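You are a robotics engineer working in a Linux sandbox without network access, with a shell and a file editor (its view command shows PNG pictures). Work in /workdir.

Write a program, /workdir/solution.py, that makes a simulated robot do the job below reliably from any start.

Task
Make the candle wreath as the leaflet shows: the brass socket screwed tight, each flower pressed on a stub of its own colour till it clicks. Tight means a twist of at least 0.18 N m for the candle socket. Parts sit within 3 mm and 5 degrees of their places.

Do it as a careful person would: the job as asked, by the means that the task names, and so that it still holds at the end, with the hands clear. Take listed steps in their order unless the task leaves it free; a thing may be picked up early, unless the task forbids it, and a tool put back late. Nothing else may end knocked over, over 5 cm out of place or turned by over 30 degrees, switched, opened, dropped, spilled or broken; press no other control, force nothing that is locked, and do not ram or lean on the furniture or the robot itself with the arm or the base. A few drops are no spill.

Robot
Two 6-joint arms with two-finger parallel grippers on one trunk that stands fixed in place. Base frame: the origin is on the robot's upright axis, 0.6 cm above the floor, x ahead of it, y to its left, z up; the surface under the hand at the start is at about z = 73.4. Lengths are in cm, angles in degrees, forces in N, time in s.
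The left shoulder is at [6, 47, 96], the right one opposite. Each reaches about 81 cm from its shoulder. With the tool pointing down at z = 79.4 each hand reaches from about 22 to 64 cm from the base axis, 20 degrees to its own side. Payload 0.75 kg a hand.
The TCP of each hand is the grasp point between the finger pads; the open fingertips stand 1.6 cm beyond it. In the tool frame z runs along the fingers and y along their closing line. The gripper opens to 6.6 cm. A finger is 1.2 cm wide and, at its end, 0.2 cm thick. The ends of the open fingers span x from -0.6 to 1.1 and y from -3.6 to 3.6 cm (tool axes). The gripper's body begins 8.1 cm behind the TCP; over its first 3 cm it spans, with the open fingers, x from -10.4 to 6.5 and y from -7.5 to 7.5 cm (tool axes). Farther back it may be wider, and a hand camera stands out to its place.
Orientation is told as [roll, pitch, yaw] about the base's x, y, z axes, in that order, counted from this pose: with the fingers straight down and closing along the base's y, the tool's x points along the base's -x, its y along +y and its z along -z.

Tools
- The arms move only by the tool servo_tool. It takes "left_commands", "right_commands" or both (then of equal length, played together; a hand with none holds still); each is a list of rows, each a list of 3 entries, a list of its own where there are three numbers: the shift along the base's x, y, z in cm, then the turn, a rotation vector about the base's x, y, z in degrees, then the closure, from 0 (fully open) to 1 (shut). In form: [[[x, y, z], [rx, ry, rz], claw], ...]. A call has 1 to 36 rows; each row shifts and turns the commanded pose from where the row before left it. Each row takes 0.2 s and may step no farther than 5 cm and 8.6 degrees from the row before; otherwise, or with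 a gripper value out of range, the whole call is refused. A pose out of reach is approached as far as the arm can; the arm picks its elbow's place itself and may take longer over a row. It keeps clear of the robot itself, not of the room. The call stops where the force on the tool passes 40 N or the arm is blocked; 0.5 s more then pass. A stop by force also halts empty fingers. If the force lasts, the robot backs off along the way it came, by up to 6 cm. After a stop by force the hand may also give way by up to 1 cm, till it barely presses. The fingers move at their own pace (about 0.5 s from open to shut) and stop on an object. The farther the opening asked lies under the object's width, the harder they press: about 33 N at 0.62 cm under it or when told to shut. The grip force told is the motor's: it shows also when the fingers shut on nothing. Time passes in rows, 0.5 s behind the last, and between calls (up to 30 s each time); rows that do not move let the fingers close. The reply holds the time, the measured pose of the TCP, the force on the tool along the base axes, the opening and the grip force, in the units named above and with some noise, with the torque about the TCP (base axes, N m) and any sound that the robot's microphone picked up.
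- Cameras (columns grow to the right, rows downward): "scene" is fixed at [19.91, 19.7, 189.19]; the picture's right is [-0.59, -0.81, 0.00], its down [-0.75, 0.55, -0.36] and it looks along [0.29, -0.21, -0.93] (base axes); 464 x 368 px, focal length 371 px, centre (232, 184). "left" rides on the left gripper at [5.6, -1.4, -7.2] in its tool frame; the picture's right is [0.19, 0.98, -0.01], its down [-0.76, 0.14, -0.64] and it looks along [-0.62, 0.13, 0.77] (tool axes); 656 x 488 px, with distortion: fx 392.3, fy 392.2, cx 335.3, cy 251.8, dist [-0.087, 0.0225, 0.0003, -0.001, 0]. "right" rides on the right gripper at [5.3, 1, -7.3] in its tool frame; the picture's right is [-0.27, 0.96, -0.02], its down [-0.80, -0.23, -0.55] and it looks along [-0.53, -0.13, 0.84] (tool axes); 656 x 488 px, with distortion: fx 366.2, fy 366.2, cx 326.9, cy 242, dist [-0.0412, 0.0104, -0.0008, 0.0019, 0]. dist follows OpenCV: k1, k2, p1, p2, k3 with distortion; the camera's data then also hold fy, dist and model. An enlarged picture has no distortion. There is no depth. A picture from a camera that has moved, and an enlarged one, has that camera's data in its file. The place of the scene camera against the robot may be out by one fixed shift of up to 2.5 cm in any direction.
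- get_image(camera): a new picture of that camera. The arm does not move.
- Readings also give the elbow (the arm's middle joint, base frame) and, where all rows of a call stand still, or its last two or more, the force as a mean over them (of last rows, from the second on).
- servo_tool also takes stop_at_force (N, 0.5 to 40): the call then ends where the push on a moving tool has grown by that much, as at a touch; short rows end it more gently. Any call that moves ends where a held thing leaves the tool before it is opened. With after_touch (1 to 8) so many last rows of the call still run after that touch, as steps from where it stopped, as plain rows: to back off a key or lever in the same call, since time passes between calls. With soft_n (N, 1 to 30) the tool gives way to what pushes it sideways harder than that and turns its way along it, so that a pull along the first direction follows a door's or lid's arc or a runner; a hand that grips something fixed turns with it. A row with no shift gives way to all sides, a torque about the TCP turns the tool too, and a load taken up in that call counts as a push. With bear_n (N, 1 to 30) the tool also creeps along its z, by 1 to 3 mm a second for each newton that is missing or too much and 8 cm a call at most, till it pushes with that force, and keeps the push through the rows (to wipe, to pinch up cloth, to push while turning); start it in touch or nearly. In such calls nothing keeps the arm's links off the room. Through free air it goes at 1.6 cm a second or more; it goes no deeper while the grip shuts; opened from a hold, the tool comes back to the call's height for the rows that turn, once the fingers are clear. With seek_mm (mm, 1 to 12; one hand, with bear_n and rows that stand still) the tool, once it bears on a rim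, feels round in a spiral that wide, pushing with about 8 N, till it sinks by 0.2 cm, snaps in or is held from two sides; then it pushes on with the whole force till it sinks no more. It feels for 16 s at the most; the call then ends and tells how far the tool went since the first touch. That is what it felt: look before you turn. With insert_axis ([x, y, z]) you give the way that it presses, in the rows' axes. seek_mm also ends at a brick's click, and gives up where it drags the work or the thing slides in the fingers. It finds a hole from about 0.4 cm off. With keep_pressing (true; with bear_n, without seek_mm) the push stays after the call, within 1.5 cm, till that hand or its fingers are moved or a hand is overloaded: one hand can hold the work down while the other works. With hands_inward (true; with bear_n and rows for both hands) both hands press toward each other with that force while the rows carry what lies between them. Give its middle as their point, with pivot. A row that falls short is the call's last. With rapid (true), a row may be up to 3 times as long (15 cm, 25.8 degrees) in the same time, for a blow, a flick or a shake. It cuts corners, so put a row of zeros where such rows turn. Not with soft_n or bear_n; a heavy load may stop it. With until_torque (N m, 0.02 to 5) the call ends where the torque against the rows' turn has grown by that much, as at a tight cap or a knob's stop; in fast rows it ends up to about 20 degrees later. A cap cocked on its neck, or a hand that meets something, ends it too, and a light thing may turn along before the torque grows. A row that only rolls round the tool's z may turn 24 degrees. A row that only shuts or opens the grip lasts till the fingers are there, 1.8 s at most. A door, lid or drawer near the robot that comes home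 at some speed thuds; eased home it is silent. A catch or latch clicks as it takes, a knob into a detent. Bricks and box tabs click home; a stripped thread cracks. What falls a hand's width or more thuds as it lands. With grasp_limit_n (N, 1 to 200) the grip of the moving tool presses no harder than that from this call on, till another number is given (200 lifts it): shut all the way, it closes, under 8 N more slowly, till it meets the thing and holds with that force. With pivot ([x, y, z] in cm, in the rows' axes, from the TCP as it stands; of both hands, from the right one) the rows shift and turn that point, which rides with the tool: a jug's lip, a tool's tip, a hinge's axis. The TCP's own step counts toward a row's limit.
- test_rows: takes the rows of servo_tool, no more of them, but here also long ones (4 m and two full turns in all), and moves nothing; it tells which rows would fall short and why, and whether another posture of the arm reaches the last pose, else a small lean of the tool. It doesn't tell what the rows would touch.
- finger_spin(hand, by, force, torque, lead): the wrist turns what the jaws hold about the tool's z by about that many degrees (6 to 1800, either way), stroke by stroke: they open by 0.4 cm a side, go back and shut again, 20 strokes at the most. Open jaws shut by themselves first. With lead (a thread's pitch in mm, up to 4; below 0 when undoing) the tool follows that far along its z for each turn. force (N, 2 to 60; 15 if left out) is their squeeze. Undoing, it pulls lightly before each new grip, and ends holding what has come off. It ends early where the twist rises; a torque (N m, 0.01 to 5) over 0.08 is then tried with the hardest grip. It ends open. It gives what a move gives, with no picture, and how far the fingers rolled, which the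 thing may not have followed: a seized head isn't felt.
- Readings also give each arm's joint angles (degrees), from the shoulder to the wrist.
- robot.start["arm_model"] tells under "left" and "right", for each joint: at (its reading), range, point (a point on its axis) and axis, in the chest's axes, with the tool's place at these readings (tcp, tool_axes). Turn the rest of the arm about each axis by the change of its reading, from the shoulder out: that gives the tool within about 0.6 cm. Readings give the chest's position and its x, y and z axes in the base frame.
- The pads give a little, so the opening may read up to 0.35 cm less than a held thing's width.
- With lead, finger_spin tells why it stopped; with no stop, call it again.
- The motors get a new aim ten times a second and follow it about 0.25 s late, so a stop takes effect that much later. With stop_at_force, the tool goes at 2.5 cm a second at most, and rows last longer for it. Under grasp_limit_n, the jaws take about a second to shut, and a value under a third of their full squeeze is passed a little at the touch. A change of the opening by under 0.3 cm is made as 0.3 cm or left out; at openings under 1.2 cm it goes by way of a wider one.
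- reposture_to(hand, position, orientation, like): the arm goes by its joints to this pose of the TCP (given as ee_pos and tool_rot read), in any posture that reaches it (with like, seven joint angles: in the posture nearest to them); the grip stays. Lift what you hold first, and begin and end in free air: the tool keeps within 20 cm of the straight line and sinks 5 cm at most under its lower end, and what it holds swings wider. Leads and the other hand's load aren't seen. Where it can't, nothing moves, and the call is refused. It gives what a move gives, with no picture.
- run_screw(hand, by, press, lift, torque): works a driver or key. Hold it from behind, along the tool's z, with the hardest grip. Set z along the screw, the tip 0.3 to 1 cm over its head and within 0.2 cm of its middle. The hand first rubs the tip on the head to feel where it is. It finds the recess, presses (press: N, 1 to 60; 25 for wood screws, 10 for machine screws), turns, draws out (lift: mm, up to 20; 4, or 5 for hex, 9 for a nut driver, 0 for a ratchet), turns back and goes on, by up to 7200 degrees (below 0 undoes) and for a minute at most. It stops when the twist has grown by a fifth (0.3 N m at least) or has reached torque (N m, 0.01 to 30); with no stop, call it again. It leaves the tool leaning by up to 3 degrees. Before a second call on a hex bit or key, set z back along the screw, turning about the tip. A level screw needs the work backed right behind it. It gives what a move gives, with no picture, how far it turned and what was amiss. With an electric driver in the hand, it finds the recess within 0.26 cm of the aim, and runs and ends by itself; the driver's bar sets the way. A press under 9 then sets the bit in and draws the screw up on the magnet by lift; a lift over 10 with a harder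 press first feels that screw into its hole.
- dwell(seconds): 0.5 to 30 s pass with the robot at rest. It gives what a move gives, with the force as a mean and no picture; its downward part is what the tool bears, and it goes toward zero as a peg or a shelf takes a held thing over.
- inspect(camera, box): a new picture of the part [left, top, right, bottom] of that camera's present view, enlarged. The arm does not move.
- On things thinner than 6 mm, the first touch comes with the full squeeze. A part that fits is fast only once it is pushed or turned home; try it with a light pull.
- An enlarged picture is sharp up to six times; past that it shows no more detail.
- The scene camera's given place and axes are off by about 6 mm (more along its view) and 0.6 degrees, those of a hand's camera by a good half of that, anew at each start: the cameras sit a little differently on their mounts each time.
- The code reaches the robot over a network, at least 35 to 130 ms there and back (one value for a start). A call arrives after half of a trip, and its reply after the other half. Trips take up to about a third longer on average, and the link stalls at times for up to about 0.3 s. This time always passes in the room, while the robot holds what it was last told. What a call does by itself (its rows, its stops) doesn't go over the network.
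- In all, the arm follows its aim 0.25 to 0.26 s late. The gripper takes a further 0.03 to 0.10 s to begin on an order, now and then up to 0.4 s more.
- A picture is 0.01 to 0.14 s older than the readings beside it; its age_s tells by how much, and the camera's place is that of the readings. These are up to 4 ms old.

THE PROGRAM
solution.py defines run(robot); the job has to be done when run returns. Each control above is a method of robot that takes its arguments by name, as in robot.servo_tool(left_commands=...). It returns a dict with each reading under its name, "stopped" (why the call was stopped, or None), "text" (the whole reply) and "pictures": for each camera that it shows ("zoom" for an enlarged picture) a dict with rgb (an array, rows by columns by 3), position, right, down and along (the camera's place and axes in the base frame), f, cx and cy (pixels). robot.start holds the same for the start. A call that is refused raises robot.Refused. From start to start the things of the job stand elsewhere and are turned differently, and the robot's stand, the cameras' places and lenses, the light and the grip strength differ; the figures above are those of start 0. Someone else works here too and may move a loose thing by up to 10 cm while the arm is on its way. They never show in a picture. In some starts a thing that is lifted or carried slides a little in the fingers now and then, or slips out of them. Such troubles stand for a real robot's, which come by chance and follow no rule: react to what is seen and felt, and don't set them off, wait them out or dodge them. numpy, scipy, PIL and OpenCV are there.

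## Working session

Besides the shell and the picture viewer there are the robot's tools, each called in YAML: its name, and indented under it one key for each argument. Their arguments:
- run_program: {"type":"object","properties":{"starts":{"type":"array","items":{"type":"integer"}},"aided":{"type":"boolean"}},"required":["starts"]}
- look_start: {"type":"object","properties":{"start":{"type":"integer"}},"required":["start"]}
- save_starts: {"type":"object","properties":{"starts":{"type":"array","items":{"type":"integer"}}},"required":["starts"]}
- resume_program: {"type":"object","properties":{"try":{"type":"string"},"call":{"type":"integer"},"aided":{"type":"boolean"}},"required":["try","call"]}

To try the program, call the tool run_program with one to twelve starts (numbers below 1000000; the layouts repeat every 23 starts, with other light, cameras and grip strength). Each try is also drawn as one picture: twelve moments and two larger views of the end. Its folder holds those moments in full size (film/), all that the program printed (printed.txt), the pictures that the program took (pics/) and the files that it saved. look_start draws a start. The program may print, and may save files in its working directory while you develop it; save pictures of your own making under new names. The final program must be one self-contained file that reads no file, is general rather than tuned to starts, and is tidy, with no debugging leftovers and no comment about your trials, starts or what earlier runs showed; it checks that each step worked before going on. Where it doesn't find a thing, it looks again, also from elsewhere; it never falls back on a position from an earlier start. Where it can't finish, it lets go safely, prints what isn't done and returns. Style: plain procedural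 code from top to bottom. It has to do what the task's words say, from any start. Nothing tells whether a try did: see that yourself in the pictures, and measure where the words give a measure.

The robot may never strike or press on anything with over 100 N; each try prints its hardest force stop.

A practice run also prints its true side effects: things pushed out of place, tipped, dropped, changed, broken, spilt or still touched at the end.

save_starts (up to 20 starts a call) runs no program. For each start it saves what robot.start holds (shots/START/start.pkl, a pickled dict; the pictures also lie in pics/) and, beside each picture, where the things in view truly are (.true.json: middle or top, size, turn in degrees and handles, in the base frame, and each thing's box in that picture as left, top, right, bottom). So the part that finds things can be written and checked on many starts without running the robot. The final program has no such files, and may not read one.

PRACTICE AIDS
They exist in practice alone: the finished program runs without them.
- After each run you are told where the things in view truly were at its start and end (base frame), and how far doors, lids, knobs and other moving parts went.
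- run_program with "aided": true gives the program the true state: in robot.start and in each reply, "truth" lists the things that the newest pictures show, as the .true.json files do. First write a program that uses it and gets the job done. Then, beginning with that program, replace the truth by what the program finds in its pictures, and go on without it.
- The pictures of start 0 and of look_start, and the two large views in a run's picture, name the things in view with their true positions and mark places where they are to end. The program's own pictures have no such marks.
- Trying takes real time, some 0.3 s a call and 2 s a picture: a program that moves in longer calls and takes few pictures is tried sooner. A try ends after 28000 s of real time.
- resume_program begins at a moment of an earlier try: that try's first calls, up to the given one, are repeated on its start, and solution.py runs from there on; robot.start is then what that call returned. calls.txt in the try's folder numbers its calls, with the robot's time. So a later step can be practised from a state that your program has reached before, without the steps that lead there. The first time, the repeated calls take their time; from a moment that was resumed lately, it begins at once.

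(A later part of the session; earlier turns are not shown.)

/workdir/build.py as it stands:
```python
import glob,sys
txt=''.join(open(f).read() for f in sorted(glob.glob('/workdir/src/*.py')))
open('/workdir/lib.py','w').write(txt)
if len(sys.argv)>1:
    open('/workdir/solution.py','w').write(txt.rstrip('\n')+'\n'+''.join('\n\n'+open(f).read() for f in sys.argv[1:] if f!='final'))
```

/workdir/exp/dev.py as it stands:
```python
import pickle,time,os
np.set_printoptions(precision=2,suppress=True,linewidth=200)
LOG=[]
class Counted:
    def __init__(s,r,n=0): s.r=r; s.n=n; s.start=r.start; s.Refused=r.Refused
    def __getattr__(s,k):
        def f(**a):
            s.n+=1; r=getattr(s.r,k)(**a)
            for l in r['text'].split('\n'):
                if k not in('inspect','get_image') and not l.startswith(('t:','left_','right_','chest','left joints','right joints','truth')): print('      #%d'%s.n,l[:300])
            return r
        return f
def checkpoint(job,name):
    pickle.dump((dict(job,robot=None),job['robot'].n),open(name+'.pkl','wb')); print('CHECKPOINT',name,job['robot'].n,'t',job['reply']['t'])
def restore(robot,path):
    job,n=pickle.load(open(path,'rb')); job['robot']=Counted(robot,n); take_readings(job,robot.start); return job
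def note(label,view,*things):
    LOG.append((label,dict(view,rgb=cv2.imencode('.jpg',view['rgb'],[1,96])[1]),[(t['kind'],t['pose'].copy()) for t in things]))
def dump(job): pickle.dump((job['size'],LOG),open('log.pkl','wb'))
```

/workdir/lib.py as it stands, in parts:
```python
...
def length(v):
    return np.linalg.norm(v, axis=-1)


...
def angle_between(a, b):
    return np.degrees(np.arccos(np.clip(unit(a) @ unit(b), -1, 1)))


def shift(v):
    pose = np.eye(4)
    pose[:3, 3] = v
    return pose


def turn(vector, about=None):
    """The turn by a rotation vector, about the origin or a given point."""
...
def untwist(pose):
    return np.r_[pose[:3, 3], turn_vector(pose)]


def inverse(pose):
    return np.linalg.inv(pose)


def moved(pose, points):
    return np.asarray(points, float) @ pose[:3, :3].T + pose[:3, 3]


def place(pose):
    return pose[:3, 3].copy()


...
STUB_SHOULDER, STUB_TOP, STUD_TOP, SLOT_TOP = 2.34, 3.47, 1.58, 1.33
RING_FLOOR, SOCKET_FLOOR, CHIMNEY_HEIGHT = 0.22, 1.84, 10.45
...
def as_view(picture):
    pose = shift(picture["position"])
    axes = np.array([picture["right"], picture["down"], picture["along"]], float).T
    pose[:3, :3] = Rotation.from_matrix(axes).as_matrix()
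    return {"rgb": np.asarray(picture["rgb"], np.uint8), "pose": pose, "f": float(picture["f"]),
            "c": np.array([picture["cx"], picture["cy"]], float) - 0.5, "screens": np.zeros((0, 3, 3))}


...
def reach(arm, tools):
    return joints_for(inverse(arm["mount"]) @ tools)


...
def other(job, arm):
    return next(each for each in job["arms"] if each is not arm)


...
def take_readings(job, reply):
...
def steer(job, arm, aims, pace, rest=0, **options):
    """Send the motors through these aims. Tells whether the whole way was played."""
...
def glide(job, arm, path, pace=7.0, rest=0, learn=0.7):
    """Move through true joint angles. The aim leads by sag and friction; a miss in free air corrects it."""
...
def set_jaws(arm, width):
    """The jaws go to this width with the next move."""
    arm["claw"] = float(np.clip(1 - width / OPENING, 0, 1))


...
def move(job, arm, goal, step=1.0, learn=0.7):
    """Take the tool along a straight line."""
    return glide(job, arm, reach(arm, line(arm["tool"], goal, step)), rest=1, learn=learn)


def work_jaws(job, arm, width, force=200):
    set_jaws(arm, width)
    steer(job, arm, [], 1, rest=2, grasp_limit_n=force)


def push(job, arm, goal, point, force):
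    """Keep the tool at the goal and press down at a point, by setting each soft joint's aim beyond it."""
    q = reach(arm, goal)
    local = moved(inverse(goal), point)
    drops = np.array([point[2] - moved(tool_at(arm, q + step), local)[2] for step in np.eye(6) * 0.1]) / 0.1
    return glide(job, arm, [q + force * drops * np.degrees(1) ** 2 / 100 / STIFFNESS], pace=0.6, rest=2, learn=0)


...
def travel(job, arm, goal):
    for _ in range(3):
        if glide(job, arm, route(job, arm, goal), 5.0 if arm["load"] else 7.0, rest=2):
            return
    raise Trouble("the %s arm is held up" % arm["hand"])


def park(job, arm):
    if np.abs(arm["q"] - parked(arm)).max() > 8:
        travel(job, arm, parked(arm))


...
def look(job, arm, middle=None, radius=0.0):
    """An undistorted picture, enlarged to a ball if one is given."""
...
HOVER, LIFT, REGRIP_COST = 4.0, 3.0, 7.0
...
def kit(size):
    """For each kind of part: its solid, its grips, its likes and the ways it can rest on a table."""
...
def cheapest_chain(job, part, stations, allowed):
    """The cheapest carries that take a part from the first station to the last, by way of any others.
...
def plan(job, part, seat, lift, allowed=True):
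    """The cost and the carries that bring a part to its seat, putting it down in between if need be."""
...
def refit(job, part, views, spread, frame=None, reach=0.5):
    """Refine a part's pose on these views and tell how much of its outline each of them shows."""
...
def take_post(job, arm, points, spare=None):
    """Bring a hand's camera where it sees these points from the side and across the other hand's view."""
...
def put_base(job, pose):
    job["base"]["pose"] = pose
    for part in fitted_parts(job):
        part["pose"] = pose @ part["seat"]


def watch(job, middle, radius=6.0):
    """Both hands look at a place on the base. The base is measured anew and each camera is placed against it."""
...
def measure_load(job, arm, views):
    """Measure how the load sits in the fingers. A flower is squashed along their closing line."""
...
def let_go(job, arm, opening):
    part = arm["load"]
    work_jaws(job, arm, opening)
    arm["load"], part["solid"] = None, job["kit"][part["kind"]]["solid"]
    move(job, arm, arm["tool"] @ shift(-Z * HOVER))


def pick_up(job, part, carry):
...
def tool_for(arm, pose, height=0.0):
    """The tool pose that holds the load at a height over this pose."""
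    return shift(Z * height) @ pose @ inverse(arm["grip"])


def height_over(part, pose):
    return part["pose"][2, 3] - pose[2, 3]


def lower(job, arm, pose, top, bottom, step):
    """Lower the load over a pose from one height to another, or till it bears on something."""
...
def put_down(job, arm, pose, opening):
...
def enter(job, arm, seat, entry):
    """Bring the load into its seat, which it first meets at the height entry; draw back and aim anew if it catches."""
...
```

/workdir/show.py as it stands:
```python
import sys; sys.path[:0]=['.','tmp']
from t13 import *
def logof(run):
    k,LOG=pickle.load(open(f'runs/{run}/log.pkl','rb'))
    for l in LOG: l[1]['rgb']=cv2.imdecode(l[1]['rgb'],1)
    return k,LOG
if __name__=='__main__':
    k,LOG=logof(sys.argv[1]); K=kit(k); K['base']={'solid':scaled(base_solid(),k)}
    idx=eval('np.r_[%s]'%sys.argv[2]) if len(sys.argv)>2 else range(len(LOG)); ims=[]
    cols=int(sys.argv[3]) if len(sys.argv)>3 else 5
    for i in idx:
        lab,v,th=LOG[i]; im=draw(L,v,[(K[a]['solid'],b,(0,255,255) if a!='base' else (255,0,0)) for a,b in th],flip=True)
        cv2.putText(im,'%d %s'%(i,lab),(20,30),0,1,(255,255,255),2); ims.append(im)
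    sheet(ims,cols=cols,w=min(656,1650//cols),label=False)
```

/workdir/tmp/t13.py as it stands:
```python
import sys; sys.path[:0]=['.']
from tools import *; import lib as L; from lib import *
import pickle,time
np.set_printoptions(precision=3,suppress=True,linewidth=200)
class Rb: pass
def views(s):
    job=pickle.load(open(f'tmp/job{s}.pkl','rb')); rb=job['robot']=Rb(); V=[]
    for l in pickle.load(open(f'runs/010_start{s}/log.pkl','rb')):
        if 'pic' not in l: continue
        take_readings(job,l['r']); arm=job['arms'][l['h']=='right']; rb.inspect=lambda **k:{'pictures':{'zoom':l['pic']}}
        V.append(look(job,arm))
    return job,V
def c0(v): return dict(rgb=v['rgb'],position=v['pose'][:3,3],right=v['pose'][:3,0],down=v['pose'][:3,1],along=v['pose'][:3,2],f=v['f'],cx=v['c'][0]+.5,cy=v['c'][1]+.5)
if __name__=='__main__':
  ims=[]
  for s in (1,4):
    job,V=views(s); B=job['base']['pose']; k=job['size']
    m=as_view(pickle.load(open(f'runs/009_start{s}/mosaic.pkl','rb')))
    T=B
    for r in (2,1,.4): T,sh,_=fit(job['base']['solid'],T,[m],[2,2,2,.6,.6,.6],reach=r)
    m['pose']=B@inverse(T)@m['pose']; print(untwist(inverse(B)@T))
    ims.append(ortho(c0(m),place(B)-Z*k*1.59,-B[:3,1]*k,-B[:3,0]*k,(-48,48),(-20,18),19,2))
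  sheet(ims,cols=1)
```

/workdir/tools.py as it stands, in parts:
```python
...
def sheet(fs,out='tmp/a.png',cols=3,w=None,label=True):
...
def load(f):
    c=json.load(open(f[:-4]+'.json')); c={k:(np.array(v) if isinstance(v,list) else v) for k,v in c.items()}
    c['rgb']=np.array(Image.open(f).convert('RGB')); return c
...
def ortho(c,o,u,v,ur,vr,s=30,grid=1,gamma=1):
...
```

```bash
cd /workdir && cat > tmp/t21.py <<'E'
import sys; sys.path[:0]=['.','tmp']
from t13 import *
ims=[]
for s in map(int,sys.argv[1:]):
    m=as_view(pickle.load(open(f'runs/009_start{s}/mosaic.pkl','rb')))
    ims.append(ortho(c0(m),[0,0,75],-Y,-X,(-70,70),(-92,-18),11,0))
sheet(ims,cols=1)
E
python3 tmp/t21.py 4 6
```

```text
(no output)
```

View /workdir/tmp/a.png

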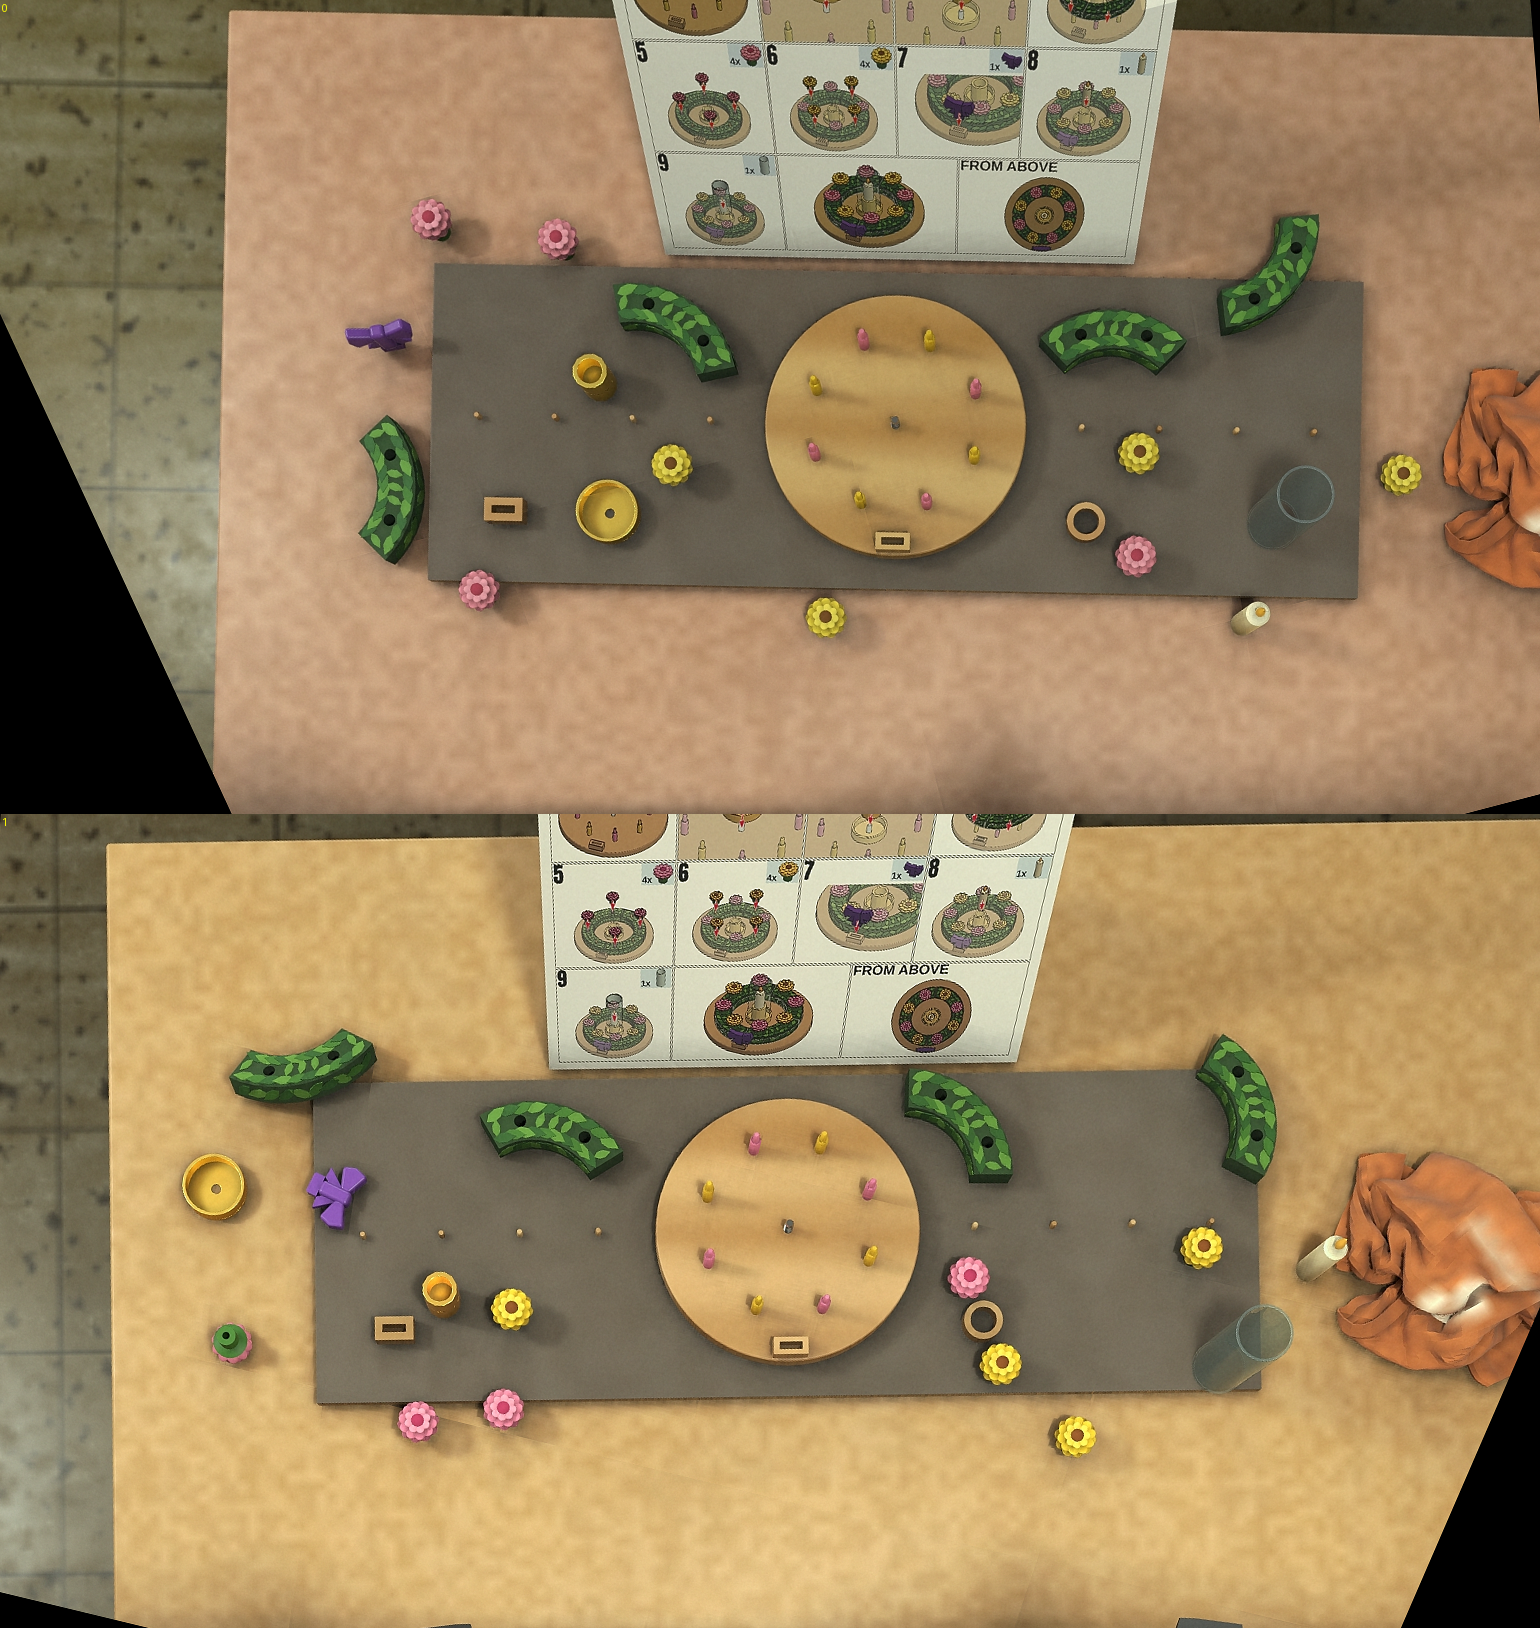

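```bash
cd /workdir && cat > exp/e18.py <<'E'
def slide(job,goal):
    base=job['base']; cost,ch=cheapest_chain(job,base,[(base['pose'],0,0),(goal,0,0)],True); c=ch[0]; arm=c['arm']; print('slide',arm['hand'],cost,angle_between(c['take'][:3,2],-Z))
    grip=inverse(base['pose'])@c['take']; park(job,other(job,arm)); set_jaws(arm,c['wide']); travel(job,arm,reach(arm,c['take']@shift(-Z*HOVER)))
    refit(job,base,[look(job,arm)],[.5,.5,.08,.3,.3,2],shift(place(c['take'])),reach=.6)
    for back in (1.5,.6,0): move(job,arm,base['pose']@grip@shift(-Z*back))
    work_jaws(job,arm,0); move(job,arm,goal@grip,.4); move(job,arm,goal@grip,.4); work_jaws(job,arm,c['loose']); move(job,arm,arm['tool']@shift(-Z*HOVER))
    base['pose']=goal; refit(job,base,[look(job,arm)],[.5,.5,0,0,0,3],shift(place(c['give'])),reach=.8); put_base(job,base['pose']); print('base off',untwist(inverse(goal)@base['pose']))
def bring(job,p,seat,lift,allowed=True):
    for _ in range(3):
        ch=plan(job,p,job['base']['pose']@seat,lift,allowed)[1]; c=ch[0]; arm=c['arm']; print(p['kind'],arm['hand'],len(ch),angle_between(c['take'][:3,2],-Z)); goal=pick_up(job,p,c)
        if len(ch)>1: put_down(job,arm,goal,c['loose']); continue
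        travel(job,arm,reach(arm,tool_for(arm,goal,lift))); return arm,inverse(job['base']['pose'])@goal,c
def run(robot):
    job=pickle.load(open('/workdir/runs/015_start4/a.pkl','rb'))[0]; job['robot']=Counted(robot,58); job['heard']=''; take_readings(job,robot.start); k=job['size']
    job['kit']=kit(k)
    for p in job['parts']+[job['base']]: p.update(job['kit'][p['kind']],pose=p['pose'])
    of=lambda kd:[p for p in job['parts'] if kd in p['kind'] and 'seat' not in p]
    try:
        slide(job,shift([-3,-1.5,0])@job['base']['pose'])
        p=of('ring')[0]; arm,seat,c=bring(job,p,np.eye(4),3); enter(job,arm,seat,STUD_TOP*k)
        goal=job['base']['pose']@seat; lower(job,arm,goal,height_over(p,goal),0,.4); let_go(job,arm,c['loose']); refit(job,p,watch(job,place(p['pose'])),[.3]*3+[3]*3)
        print('RESULT',untwist(inverse(job['base']['pose']@seat)@p['pose'])); p['seat']=inverse(job['base']['pose'])@p['pose']
        p=of('socket')[0]; g=p['grips']; arm,seat,c=bring(job,p,shift(Z*RING_FLOOR*k),3,(length(g[:,:2,3])<.05)&(g[:,2,2]<-.999))
        take_post(job,other(job,arm),moved(p['pose'],p['solid']['skin'][::20]),p); measure_load(job,arm,watch(job,place(p['pose'])))
        job['tmp']=seat; checkpoint(job,'b')
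    finally: dump(job)
E
python3 build.py exp/dev.py exp/trace.py exp/e18.py
```

```text
(no output)
```

resume_program:
  try: "015_start4"
  call: 58

```text
start 4: the program ran to its end; ended at 228 s after 71 calls; force stops 0; side effects: wreath socket is still touched; picture: runs/018_start4/film.png
truly, at the start (base frame, cm): leafy arc middle [47.9, 34.1, 75.9], turned 180.0 degrees; leafy arc middle [61.9, 8.6, 77.0], turned -124.0 degrees; leafy arc middle [60.9, -29.9, 77.0], turned -91.0 degrees; leafy arc middle [66.8, -43.9, 77.0], turned 141.0 degrees; brass drip ring middle [45.8, 14.6, 76.5], turned -29.0 degrees; battery candle middle [36.4, -42.0, 78.6], turned 36.0 degrees; clear chimney middle [45.2, -44.4, 80.9], turned 90.0 degrees; purple bow middle [61.0, 34.3, 77.1], turned -79.0 degrees; pink silk flower middle [41.7, -31.9, 77.4], turned 80.0 degrees; yellow silk flower middle [36.5, -4.7, 76.4], turned -54.0 degrees; pink silk flower middle [38.8, 25.8, 76.4], turned 0.0 degrees; yellow silk flower middle [50.8, -32.1, 77.4], turned 115.0 degrees; pink silk flower middle [71.4, 30.2, 76.4], turned -136.0 degrees; yellow silk flower middle [49.2, -55.5, 76.4], turned 63.0 degrees; pink silk flower middle [69.7, 19.0, 76.4], turned -22.0 degrees; yellow silk flower middle [49.6, 8.6, 77.4], turned -30.0 degrees
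truly, at the end (base frame, cm): leafy arc middle [47.9, 34.1, 75.9], turned 180.0 degrees; leafy arc middle [61.9, 8.6, 77.0], turned -124.0 degrees; leafy arc middle [60.9, -29.9, 77.0], turned -91.0 degrees; leafy arc middle [66.8, -43.9, 77.0], turned 141.0 degrees; brass drip ring middle [50.7, -12.2, 78.0], turned -126.0 degrees; battery candle middle [36.4, -42.0, 78.6], turned 36.0 degrees; clear chimney middle [45.2, -44.4, 80.9], turned 90.0 degrees; purple bow middle [61.0, 34.3, 77.1], turned -79.0 degrees; pink silk flower middle [41.7, -31.9, 77.4], turned 80.0 degrees; yellow silk flower middle [36.5, -4.7, 76.4], turned -54.0 degrees; pink silk flower middle [38.8, 25.8, 76.4], turned 0.0 degrees; yellow silk flower middle [50.8, -32.1, 77.4], turned 115.0 degrees; pink silk flower middle [71.4, 30.2, 76.4], turned -136.0 degrees; yellow silk flower middle [49.2, -55.5, 76.4], turned 63.0 degrees; pink silk flower middle [69.7, 19.0, 76.4], turned -22.0 degrees; yellow silk flower middle [49.7, 8.7, 77.4], turned -31.0 degrees
, -0.04, -0.02]), array([ 0.08, -0.06, -0.09])]
    fit[8] ring [0.   0.   0.03 0.24 0.55 0.  ] [0.72 0.76] at [0.05 0.07 0.03] tilt 0.5 w []
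RESULT [-0.07  0.05  0.03 -0.28  0.43 -0.12]
socket left 2 7.499999999996844
    fit[10] socket [ 0.11 -0.11  0.04 -0.   -0.09 -0.64] [0.85] at [ 6.7  27.81 -1.41] tilt 0.1 w []
      move  z80.90 [-0.2  -0.03 -0.22] [0.3 0.4 0.3] [-10.9   5.9   1.4]
      move  z80.00 [ 0.03 -0.12  0.08] [-0.1 -0.4 -0.3] [-5.6  4.4  2.1]
      move  z79.41 [0.04 0.05 0.08] [-0.2 -0.2 -0. ] [-6.1  3.5  2.2]
      move  z82.40 [-0.15  0.08 -0.78] [0.3 0.5 0.1] [ 1.  -1.7 -6. ]
    fit[11] socket [-0.09  0.02 -0.01  0.08 -0.02 -0.2 ] [0.84] at [ 6.64 27.92  0.83] tilt 0.5 w [2.89]
    fit[12] socket [-0.   -0.    0.   -0.02  0.01  0.03] [0.84] at [ 6.64 27.92  0.83] tilt 0.5 w [2.89]
    fit[12] socket [-0.   -0.    0.01 -0.08  0.03  0.35] [0.85] at [-21.79  14.1    1.01] tilt 0.6 w [2.89]
    fit[13] socket [ 0.   -0.   -0.    0.    0.    0.03] [0.85] at [-21.79  14.1    1.01] tilt 0.6 w [2.89]
      move  z79.56 [0.06 0.11 0.18] [ 0.1 -0.2  0.1] [-0.5  0.1  1.2]
      move  z78.96 [ 0.01  0.2  -0.03] [0.5 0.2 0.1] [-0.2  2.1  1.8]
      move  z78.61 [ 0.04 -0.03 -0.02] [-0.   0.1  0.2] [0.  1.6 1. ]
      move* z78.36 [-0.02 -0.12  0.17] [-0.3  0.1 -0.2] [ 0.6 -0.4  1.1]
      move* z78.11 [ 0.02 -0.14  0.27] [-0.3  0.1 -0.3] [-0.1 -0.5  4.4]
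      move* z77.86 [ 0.03 -0.16  0.52] [-0.4  0.  -0.3] [-2.8  2.8  7.1]
      move  z82.00 [ 0.18 -0.28  0.17] [-0.6 -0.3 -0. ] [ 3.6 -7.  -3.3]
socket right 1 0.30305632336420957
    fit[13] socket [-0.09  0.09  0.27  0.18  0.26 -0.41] [0.84] at [-21.81  14.36  -2.49] tilt 0.3 w []
      move  z79.61 [-0.05  0.37  0.02] [-0.1 -0.1  0.3] [0.7 1.8 1.5]
      move  z78.71 [0.04 0.08 0.11] [-0.1  0.1 -0.3] [0.9 1.4 2.3]
      move  z78.11 [-0.05 -0.02 -0.12] [ 0.2  0.1 -0.2] [0.8 2.5 1.8]
      move  z80.97 [-0.09 -0.19 -0.77] [-0.7  0.3  0.1] [ 0.2  0.9 -6.1]
    fit[14] socket [-0.01 -0.01 -0.07 -0.2  -0.07 -0.36] [0.8] at [-21.93  14.17  -0.2 ] tilt 1.0 w [2.93]
    fit[15] socket [ 0.   -0.   -0.    0.    0.   -0.07] [0.81] at [-21.93  14.17  -0.2 ] tilt 1.0 w [2.93]
    base [0.   0.02 0.01] [array([-0.  , -0.02, -0.04]), array([ 0.  ,  0.  , -0.11])]
    fit[15] socket [ 0.03  0.01  0.08  0.31 -0.25  0.13] [0.65 0.71] at [ 0.19 -0.19  3.48] tilt 0.8 w [2.93]
    fit[17] socket [-0.    0.   -0.    0.01  0.01 -0.02] [0.65 0.7 ] at [ 0.19 -0.19  3.48] tilt 0.8 w [2.93]
CHECKPOINT b 129 t 227.3
```

```bash
cd /workdir && cut -c1-170 runs/018_start4/printed.txt | head -48
```

```text
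slide right 7.246175705286156 0.0
    fit[0] base [ 0.04  0.01  0.14  0.09  0.16 -0.05] [0.8] at [0. 0. 0.] tilt 0.2 w []
      move  z80.92 [0.1  0.16 0.1 ] [0.2 0.1 0.1] [0.6 0.2 3.3]
      move  z80.02 [0.08 0.11 0.12] [0.1 0.1 0.1] [1.5 0.9 2.1]
      move  z79.42 [0.04 0.07 0.04] [0.1 0.1 0.1] [1.3 1.3 3.5]
      move  z79.28 [ 0.48 -0.05  0.17] [ 0.  -0.7  0.6] [ 9.   7.2 -2.6]
      move  z79.28 [ 0.29 -0.07  0.14] [ 0.1 -0.6  0.3] [ 9.1  7.8 -2.2]
      move  z83.40 [-0.7  -0.05 -0.55] [-0.2  0.7 -0.6] [ 0.2  0.1 -4. ]
    fit[1] base [ 0.36 -0.07  0.   -0.   -0.    0.65] [0.69] at [-0.  0. -0.] tilt 0.0 w []
base off [ 0.37  0.06 -0.   -0.   -0.    0.65]
ring right 1 44.99999999999786
    fit[2] ring [ 0.09 -0.05  0.06 -0.01  0.07  0.  ] [0.84] at [-4.96 26.87 -1.39] tilt 0.1 w []
      move  z78.91 [ 0.01 -0.1  -0.27] [-0.1  0.4 -0.3] [ -7.6 -11.7   3.1]
      move  z78.27 [-0.02 -0.03 -0.12] [-0.2  0.4 -0.4] [ -7.8 -13.    3.1]
      move  z77.84 [ 0.06  0.03 -0.11] [-0.   0.  -0.3] [ -8.2 -13.2   3. ]
      move  z80.75 [ 0.05 -0.02 -0.61] [-0.4 -0.  -0.1] [ 9.1 15.7 -5.6]
    fit[3] ring [-0.01 -0.01 -0.07  0.01  0.69 -0.01] [0.8] at [-4.91 26.78  1.06] tilt 1.1 w [5.28]
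    fit[4] ring [ 0.    0.   -0.   -0.    0.02  0.  ] [0.8] at [-4.91 26.78  1.06] tilt 1.1 w [5.28]
      move  z81.67 [-0.08 -0.08  0.06] [-0.5  0.3  0.1] [-7.9 -8.1  2. ]
    base [-0.09  0.    0.06] [array([ 0.  , -0.  , -0.01]), array([ 0.05, -0.07, -0.11])]
    fit[4] ring [ 0.04 -0.    0.1  -0.26 -0.33  0.27] [0.73 0.7 ] at [ 0.05 -0.14  2.54] tilt 0.5 w [5.28]
    fit[6] ring [ 0.    0.   -0.    0.01 -0.01 -0.01] [0.73 0.71] at [ 0.05 -0.14  2.54] tilt 0.5 w [5.28]
      move  z81.37 [0.04 0.   0.14] [ 0.1 -0.3 -0.3] [0.6 0.9 1.4]
      move  z81.07 [-0.02 -0.01 -0.12] [-0.1  0.  -0.1] [-2.5 -1.6  2.2]
      move  z80.87 [-0.01 -0.    0.03] [-0.1  0.  -0. ] [-1.3 -0.3  0.9]
      move* z80.52 [-0.    0.06  0.07] [ 0.2 -0.2  0.1] [0.8 2.  1.4]
      move* z80.22 [-0.05 -0.03 -0.03] [-0.   0.1  0.1] [-5.8 -5.6  0.4]
    base [-0.01 -0.01 -0.01] [array([-0.,  0., -0.]), array([ 0.07, -0.07, -0.13])]
    fit[6] ring [ 0.    0.    0.01  0.07 -0.44 -0.07] [0.76 0.71] at [-0.03 -0.02  1.  ] tilt 0.4 w [5.28]
    fit[8] ring [-0.   -0.    0.   -0.01 -0.02  0.01] [0.76 0.72] at [-0.03 -0.02  1.  ] tilt 0.4 w [5.28]
      move* z79.79 [0.01 0.06 0.13] [ 0.  -0.   0.3] [-3.2 -3.8  2.1]
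      move* z79.39 [-0.05 -0.    0.04] [-0.2  0.2  0.3] [-5.7 -7.6  1.9]
      move* z78.99 [-0.05  0.    0.22] [-0.   0.1  0.1] [-6.3 -7.6  3.7]
      move* z78.59 [0.04 0.06 0.61] [ 0.1 -0.1  0.1] [-7.8 -8.6  8.1]
      move  z82.02 [-0.1  -0.05 -0.29] [-0.4  0.1  0.3] [ 0.9  1.  -4.6]
    base [-0.   -0.02 -0.03] [array([-0.03, -0.04, -0.02]), array([ 0.08, -0.06, -0.09])]
    fit[8] ring [0.   0.   0.03 0.24 0.55 0.  ] [0.72 0.76] at [0.05 0.07 0.03] tilt 0.5 w []
RESULT [-0.07  0.05  0.03 -0.28  0.43 -0.12]
socket left 2 7.499999999996844
    fit[10] socket [ 0.11 -0.11  0.04 -0.   -0.09 -0.64] [0.85] at [ 6.7  27.81 -1.41] tilt 0.1 w []
      move  z80.90 [-0.2  -0.03 -0.22] [0.3 0.4 0.3] [-10.9   5.9   1.4]
      move  z80.00 [ 0.03 -0.12  0.08] [-0.1 -0.4 -0.3] [-5.6  4.4  2.1]
      move  z79.41 [0.04 0.05 0.08] [-0.2 -0.2 -0. ] [-6.1  3.5  2.2]
      move  z82.40 [-0.15  0.08 -0.78] [0.3 0.5 0.1] [ 1.  -1.7 -6. ]
    fit[11] socket [-0.09  0.02 -0.01  0.08 -0.02 -0.2 ] [0.84] at [ 6.64 27.92  0.83] tilt 0.5 w [2.89]
    fit[12] socket [-0.   -0.    0.   -0.02  0.01  0.03] [0.84] at [ 6.64 27.92  0.83] tilt 0.5 w [2.89]
    fit[12] socket [-0.   -0.    0.01 -0.08  0.03  0.35] [0.85] at [-21.79  14.1    1.01] tilt 0.6 w [2.89]
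    fit[13] socket [ 0.   -0.   -0.    0.    0.    0.03] [0.85] at [-21.79  14.1    1.01] tilt 0.6 w [2.89]
```

```bash
cd /workdir && cat > exp/e19.py <<'E'
def run(robot):
    job=restore(robot,'/workdir/runs/018_start4/b.pkl'); k=job['size']; arm=job['arms'][1]; p=arm['load']; seat=job['tmp']
    try:
        seat=seat@turn(Z*(arm['q'][5]+155)); goal=job['base']['pose']@seat
        glide(job,arm,[reach(arm,tool_for(arm,goal,2.5))],rest=1); print(arm['q'])
        measure_load(job,arm,watch(job,place(p['pose']))); goal=job['base']['pose']@seat
        entry=(STUD_TOP-RING_FLOOR)*k
        for h in (.7,.4,.25,.2): move(job,arm,tool_for(arm,goal,entry+h))
        lower(job,arm,goal,entry+.2,0,.25); measure_load(job,arm,watch(job,place(p['pose'])))
        for i in range(4):
            done=steer(job,arm,[arm['aim']+[0,0,0,0,0,78]],8,rest=2,until_torque=.15); print('turn',done,arm['q'],arm['force'],job['reply']['right_moment'],place(arm['tool']))
            measure_load(job,arm,watch(job,place(p['pose'])))
        print(job['reply']['text'])
        job['tmp']=seat; checkpoint(job,'c')
    finally: dump(job)
E
python3 build.py exp/dev.py exp/trace.py exp/e19.py
```

```text
(no output)
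```

resume_program:
  try: "018_start4"
  call: 129

```text
start 4: the program crashed; ended at 256 s after 25 calls; force stops 0; side effects: wreath socket is still touched; picture: runs/019_start4/film.png
truly, at the start (base frame, cm): leafy arc middle [47.9, 34.1, 75.9], turned 180.0 degrees; leafy arc middle [61.9, 8.6, 77.0], turned -124.0 degrees; leafy arc middle [60.9, -29.9, 77.0], turned -91.0 degrees; leafy arc middle [66.8, -43.9, 77.0], turned 141.0 degrees; brass drip ring middle [45.8, 14.6, 76.5], turned -29.0 degrees; battery candle middle [36.4, -42.0, 78.6], turned 36.0 degrees; clear chimney middle [45.2, -44.4, 80.9], turned 90.0 degrees; purple bow middle [61.0, 34.3, 77.1], turned -79.0 degrees; pink silk flower middle [41.7, -31.9, 77.4], turned 80.0 degrees; yellow silk flower middle [36.5, -4.7, 76.4], turned -54.0 degrees; pink silk flower middle [38.8, 25.8, 76.4], turned 0.0 degrees; yellow silk flower middle [50.8, -32.1, 77.4], turned 115.0 degrees; pink silk flower middle [71.4, 30.2, 76.4], turned -136.0 degrees; yellow silk flower middle [49.2, -55.5, 76.4], turned 63.0 degrees; pink silk flower middle [69.7, 19.0, 76.4], turned -22.0 degrees; yellow silk flower middle [49.6, 8.6, 77.4], turned -30.0 degrees
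truly, at the end (base frame, cm): leafy arc middle [47.9, 34.1, 75.9], turned 180.0 degrees; leafy arc middle [61.9, 8.6, 77.0], turned -124.0 degrees; leafy arc middle [60.9, -29.9, 77.0], turned -91.0 degrees; leafy arc middle [66.8, -43.9, 77.0], turned 141.0 degrees; brass drip ring middle [50.5, -12.3, 78.2], turned -126.0 degrees; battery candle middle [36.4, -42.0, 78.6], turned 36.0 degrees; clear chimney middle [45.2, -44.4, 80.9], turned 90.0 degrees; purple bow middle [61.0, 34.3, 77.1], turned -79.0 degrees; pink silk flower middle [41.7, -31.9, 77.4], turned 80.0 degrees; yellow silk flower middle [36.5, -4.7, 76.4], turned -54.0 degrees; pink silk flower middle [38.8, 25.8, 76.4], turned 0.0 degrees; yellow silk flower middle [50.8, -32.1, 77.4], turned 115.0 degrees; pink silk flower middle [71.4, 30.2, 76.4], turned -136.0 degrees; yellow silk flower middle [49.2, -55.5, 76.4], turned 63.0 degrees; pink silk flower middle [69.7, 19.0, 76.4], turned -22.0 degrees; yellow silk flower middle [49.7, 8.7, 77.4], turned -31.0 degrees
0.04 0.99] tilt 0.1 w [2.93]
turn True [ 37.68  52.43  53.66  -0.52  73.83 -77.66] [-3.56 -3.11  0.11] [-0.03, 0.03, -0.01] [ 50.66 -12.6   81.3 ]
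    base [0.02 0.06 0.05] [array([ 0.  , -0.01, -0.07]), array([-0.  , -0.  , -0.13])]
    fit[4] socket [-0.01 -0.03  0.04  0.19 -1.26 -0.1 ] [0.67 0.73] at [-0.01  0.01  0.82] tilt 1.2 w [2.93]
    fit[6] socket [-0.   -0.    0.   -0.01 -0.   -0.03] [0.67 0.72] at [-0.01  0.01  0.82] tilt 1.2 w [2.93]
      #146 stopped in row 6 (right hand): the torque grew by the amount asked; the commanded pose is now the measured one
turn False [ 37.79  53.17  52.62  -0.62  74.83 -49.01] [-2.4 -1.6  0.1] [0.03, -0.12, -0.07] [ 50.59 -12.56  81.11]
    base [-0.03 -0.01  0.49] [array([-0.01, -0.01, -0.04]), array([ 0.02, -0.  , -0.13])]
    fit[6] socket [-0.01 -0.02 -0.   -0.08  0.66  0.98] [0.65 0.71] at [-0.    0.02  0.62] tilt 0.2 w [2.93]
    fit[8] socket [-0.   -0.    0.   -0.01 -0.02 -0.04] [0.64 0.71] at [-0.    0.02  0.62] tilt 0.2 w [2.93]
      #149 stopped in row 3 (right hand): the torque grew by the amount asked; the commanded pose is now the measured one
turn False [ 37.81  53.18  52.6   -0.69  74.85 -46.77] [-3.6 -2.  -1.4] [0.06, -0.11, -0.06] [ 50.59 -12.56  81.11]
    base [-0.04  0.   -0.23] [array([ 0.01, -0.01, -0.04]), array([-0.02,  0.  , -0.13])]
    fit[8] socket [-0.    0.04  0.   -0.05 -0.04 -0.09] [0.66 0.73] at [-0.    0.02  0.62] tilt 0.2 w [2.93]
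    fit[10] socket [ 0.    0.   -0.   -0.01  0.01  0.02] [0.66 0.73] at [-0.    0.02  0.62] tilt 0.2 w [2.93]
turn True [38.25 54.16 50.43 -1.74 77.38 31.06] [-10.18  -7.99  -1.42] [0.51, 0.0, 0.0] [ 50.49 -12.55  81.25]
Traceback (most recent call last):
  File "solution.py", line 1296, in run
    measure_load(job,arm,watch(job,place(p['pose'])))
                         ~~~~~^^^^^^^^^^^^^^^^^^^^^^
  File "solution.py", line 1279, in twatch
    B=job['base']['pose']; V=_watch(job,*a,**k); print('    base',untwist(inverse(B)@job['base']['pose'])[[0,1,5]],[moved(v['pose']@inverse(x['tool']@x['eye']),a[0])-a[0] for v,x in zip(V,job['arms'])]); return V
                             ~~~~~~^^^^^^^^^^^^
  File "solution.py", line 1140, in watch
    raise Trouble("the base is not where it was")
<run_path>.Trouble: the base is not where it was
```

```bash
cd /workdir && cut -c1-170 runs/019_start4/printed.txt | head -24; python3 show.py 019_start4 2:10 4
```

```text
[  37.92   51.97   51.18   -0.2    77.47 -155.08]
    base [-0.03 -0.01 -0.03] [array([-0.02, -0.03, -0.07]), array([ 0.01, -0.02, -0.09])]
    fit[0] socket [ 0.01  0.03 -0.04 -0.32  0.1   0.43] [0.64 0.72] at [-0.21  0.21  2.59] tilt 0.8 w [2.93]
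    fit[2] socket [ 0.    0.   -0.    0.01 -0.01  0.  ] [0.64 0.73] at [-0.21  0.21  2.59] tilt 0.8 w [2.93]
      move  z82.62 [ 0.    0.04 -0.06] [-0.2  0.2  0. ] [12.7  9.7 -4.1]
      move  z82.32 [0.06 0.09 0.24] [-0.1 -0.   0.1] [10.   8.5 -2.7]
      move  z82.17 [-0.04  0.   -0.06] [-0.2  0.1  0.2] [10.7  9.2 -2.8]
      move  z82.12 [-0.05  0.01 -0.21] [ 0.1  0.1 -0. ] [13.8 10.4 -3.8]
      move* z81.87 [-0.07 -0.07 -0.31] [ 0.1 -0.  -0.2] [1. 2. 1.]
      move* z81.62 [-0.06 -0.07 -0.06] [ 0.1 -0.  -0.2] [-4.6 -3.4 -1.1]
      move* z81.37 [ 0.01 -0.03  0.17] [ 0.3 -0.2 -0.2] [-3.4 -2.9  1.7]
      move* z81.12 [0.03 0.02 0.33] [ 0.4 -0.4 -0.2] [ 0.3 -0.3  2.4]
    base [-0.01 -0.02 -0.07] [array([-0.01, -0.05, -0.06]), array([ 0.01, -0.03, -0.12])]
    fit[2] socket [ 0.   -0.    0.03 -0.11 -0.48 -0.96] [0.56 0.72] at [0.05 0.04 0.99] tilt 0.1 w [2.93]
    fit[4] socket [ 0.    0.   -0.   -0.03  0.   -0.17] [0.57 0.7 ] at [0.05 0.04 0.99] tilt 0.1 w [2.93]
turn True [ 37.68  52.43  53.66  -0.52  73.83 -77.66] [-3.56 -3.11  0.11] [-0.03, 0.03, -0.01] [ 50.66 -12.6   81.3 ]
    base [0.02 0.06 0.05] [array([ 0.  , -0.01, -0.07]), array([-0.  , -0.  , -0.13])]
    fit[4] socket [-0.01 -0.03  0.04  0.19 -1.26 -0.1 ] [0.67 0.73] at [-0.01  0.01  0.82] tilt 1.2 w [2.93]
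    fit[6] socket [-0.   -0.    0.   -0.01 -0.   -0.03] [0.67 0.72] at [-0.01  0.01  0.82] tilt 1.2 w [2.93]
      #146 stopped in row 6 (right hand): the torque grew by the amount asked; the commanded pose is now the measured one
turn False [ 37.79  53.17  52.62  -0.62  74.83 -49.01] [-2.4 -1.6  0.1] [0.03, -0.12, -0.07] [ 50.59 -12.56  81.11]
    base [-0.03 -0.01  0.49] [array([-0.01, -0.01, -0.04]), array([ 0.02, -0.  , -0.13])]
    fit[6] socket [-0.01 -0.02 -0.   -0.08  0.66  0.98] [0.65 0.71] at [-0.    0.02  0.62] tilt 0.2 w [2.93]
    fit[8] socket [-0.   -0.    0.   -0.01 -0.02 -0.04] [0.64 0.71] at [-0.    0.02  0.62] tilt 0.2 w [2.93]
```

View /workdir/tmp/a.png

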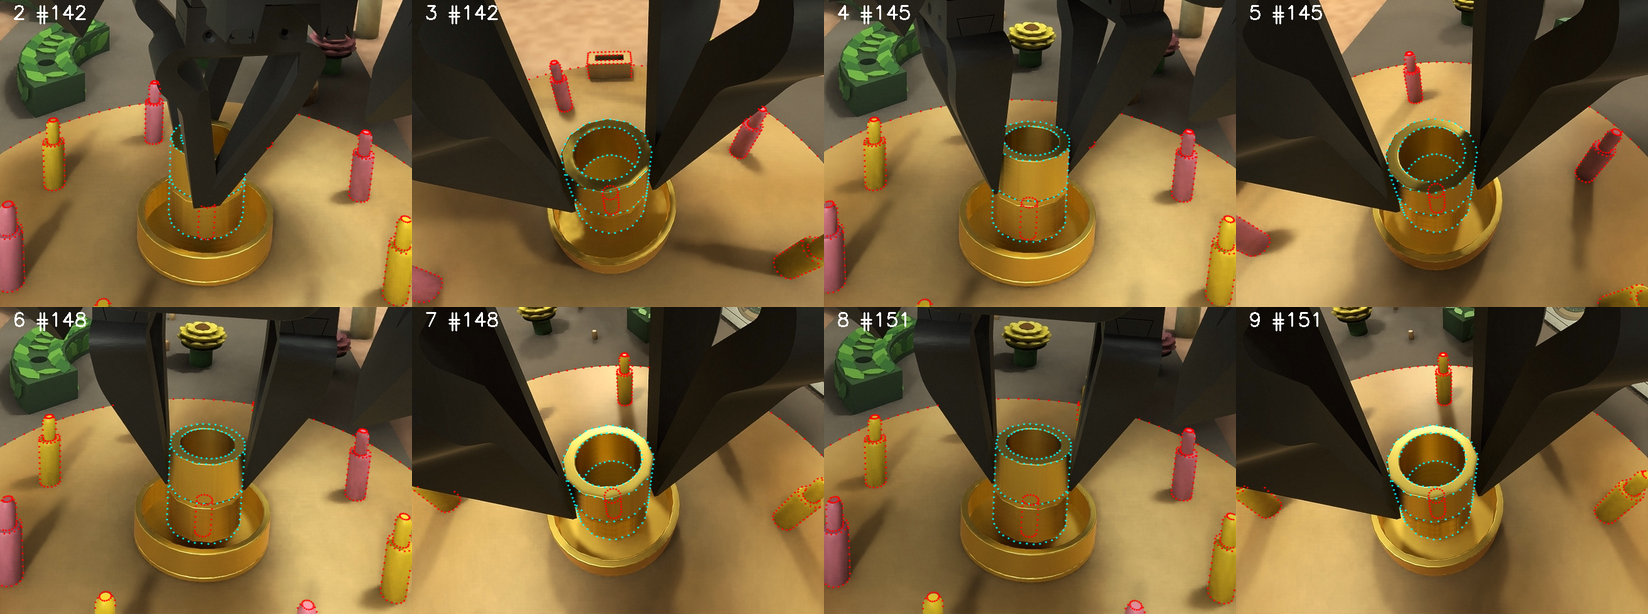

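```bash
cd /workdir && ls runs/019_start4/pics | tail -8; ls runs/019_start4/film; python3 tools.py 3 540 $(ls runs/019_start4/pics/*.png | tail -4) $(ls runs/019_start4/film/* | tail -2); tail -12 runs/019_start4/calls.txt | cut -c1-200
```

```text
179_zoom.json
179_zoom.png
180_zoom.json
180_zoom.png
183_zoom.json
183_zoom.png
184_zoom.json
184_zoom.png
00_114s.png
01_122s.png
02_138s.png
03_151s.png
04_159s.png
05_168s.png
06_190s.png
07_201s.png
08_212s.png
09_227s.png
10_256s.png
11_256s.png
143 247.0 s servo_tool
144 247.2 s inspect
145 247.3 s inspect
146 249.7 s servo_tool
147 249.8 s inspect
148 250.0 s inspect
149 251.7 s servo_tool
150 251.8 s inspect
151 251.9 s inspect
152 256.0 s servo_tool
153 256.1 s inspect
154 256.3 s inspect
```

View /workdir/tmp/a.png

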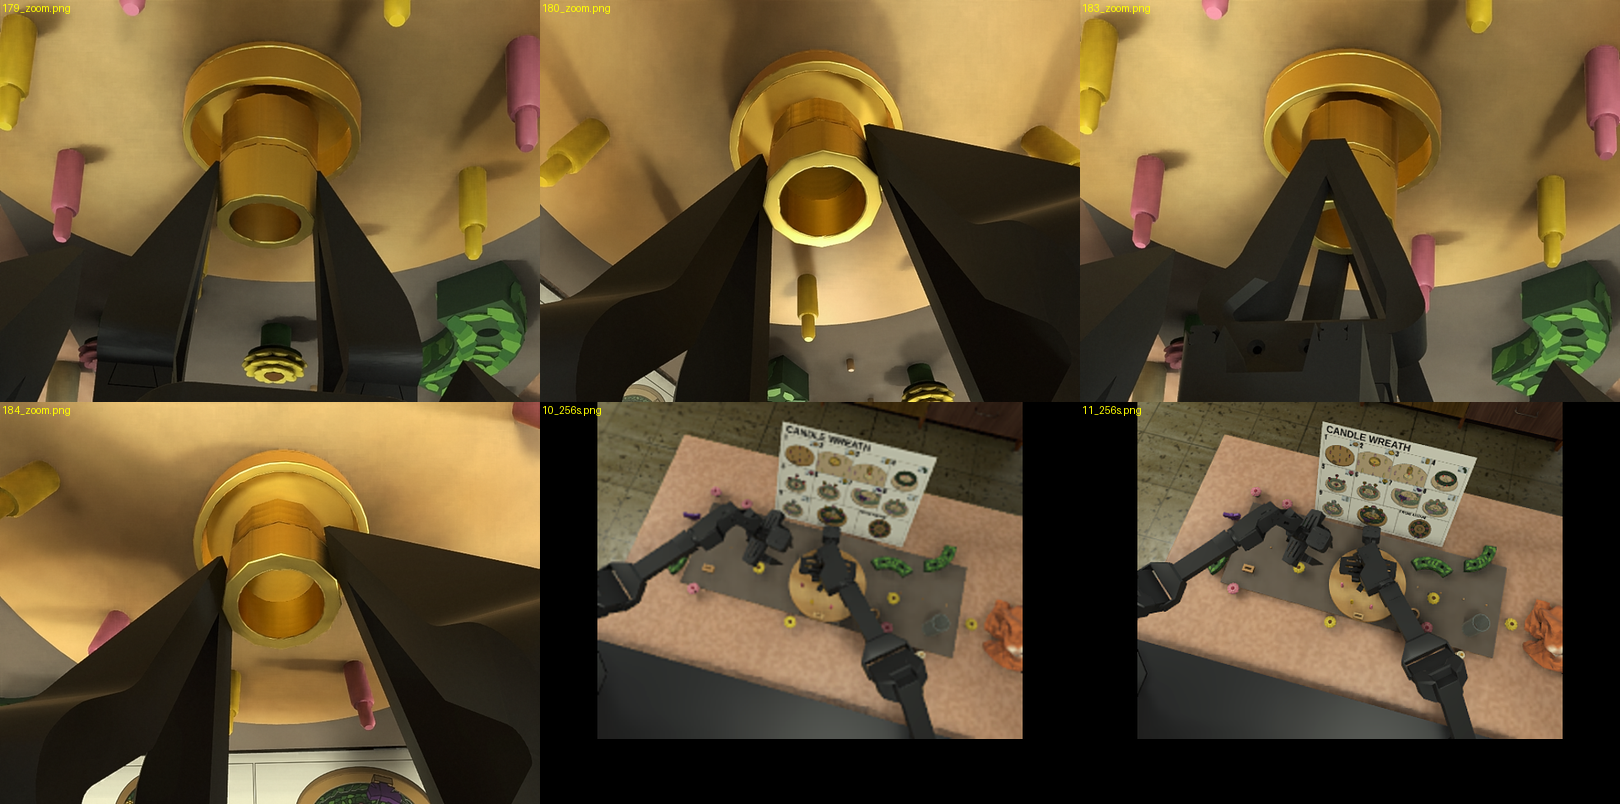

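```bash
cd /workdir && cat > exp/e19.py <<'E'
def run(robot):
    job=restore(robot,'/workdir/runs/018_start4/b.pkl'); k=job['size']; arm=job['arms'][1]; p=arm['load']; seat=job['tmp']
    def show(l): print(l,arm['q'].round(1),arm['force'].round(1),job['reply']['right_moment'],place(arm['tool']),arm['width'])
    try:
        seat=seat@turn(Z*(arm['q'][5]+155)); goal=job['base']['pose']@seat
        glide(job,arm,[reach(arm,tool_for(arm,goal,2.5))],rest=1)
        measure_load(job,arm,watch(job,place(p['pose']))); goal=job['base']['pose']@seat
        entry=(STUD_TOP-RING_FLOOR)*k
        for h in (.7,.4,.25,.2): move(job,arm,tool_for(arm,goal,entry+h))
        lower(job,arm,goal,entry+.2,0,.25)
        for F in (4,7):
            push(job,arm,tool_for(arm,goal,height_over(p,goal)),place(p['pose']),F)
        measure_load(job,arm,watch(job,place(p['pose'])))
        for stroke in range(4):
            for i in range(15):
                steer(job,arm,[arm['aim']+[0,0,0,0,0,20]],8); show('turn')
                if abs(arm['twist'])>.3: break
            measure_load(job,arm,watch(job,place(p['pose'])))
            if abs(arm['twist'])>.3: break
            g=arm['grip']; T=arm['tool']; move(job,arm,T,learn=0); work_jaws(job,arm,4.2); arm['load']=None
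            T=T@turn(-Z*300); glide(job,arm,[reach(arm,T)],rest=1); goal=job['base']['pose']@seat; T=tool_for(arm,goal,height_over(p,goal)); move(job,arm,T); move(job,arm,T); work_jaws(job,arm,0); show('regrip'); arm['load']=p
            push(job,arm,T,place(p['pose']),7)
    finally: dump(job)
E
python3 build.py exp/dev.py exp/trace.py exp/e19.py
```

```text
(no output)
```

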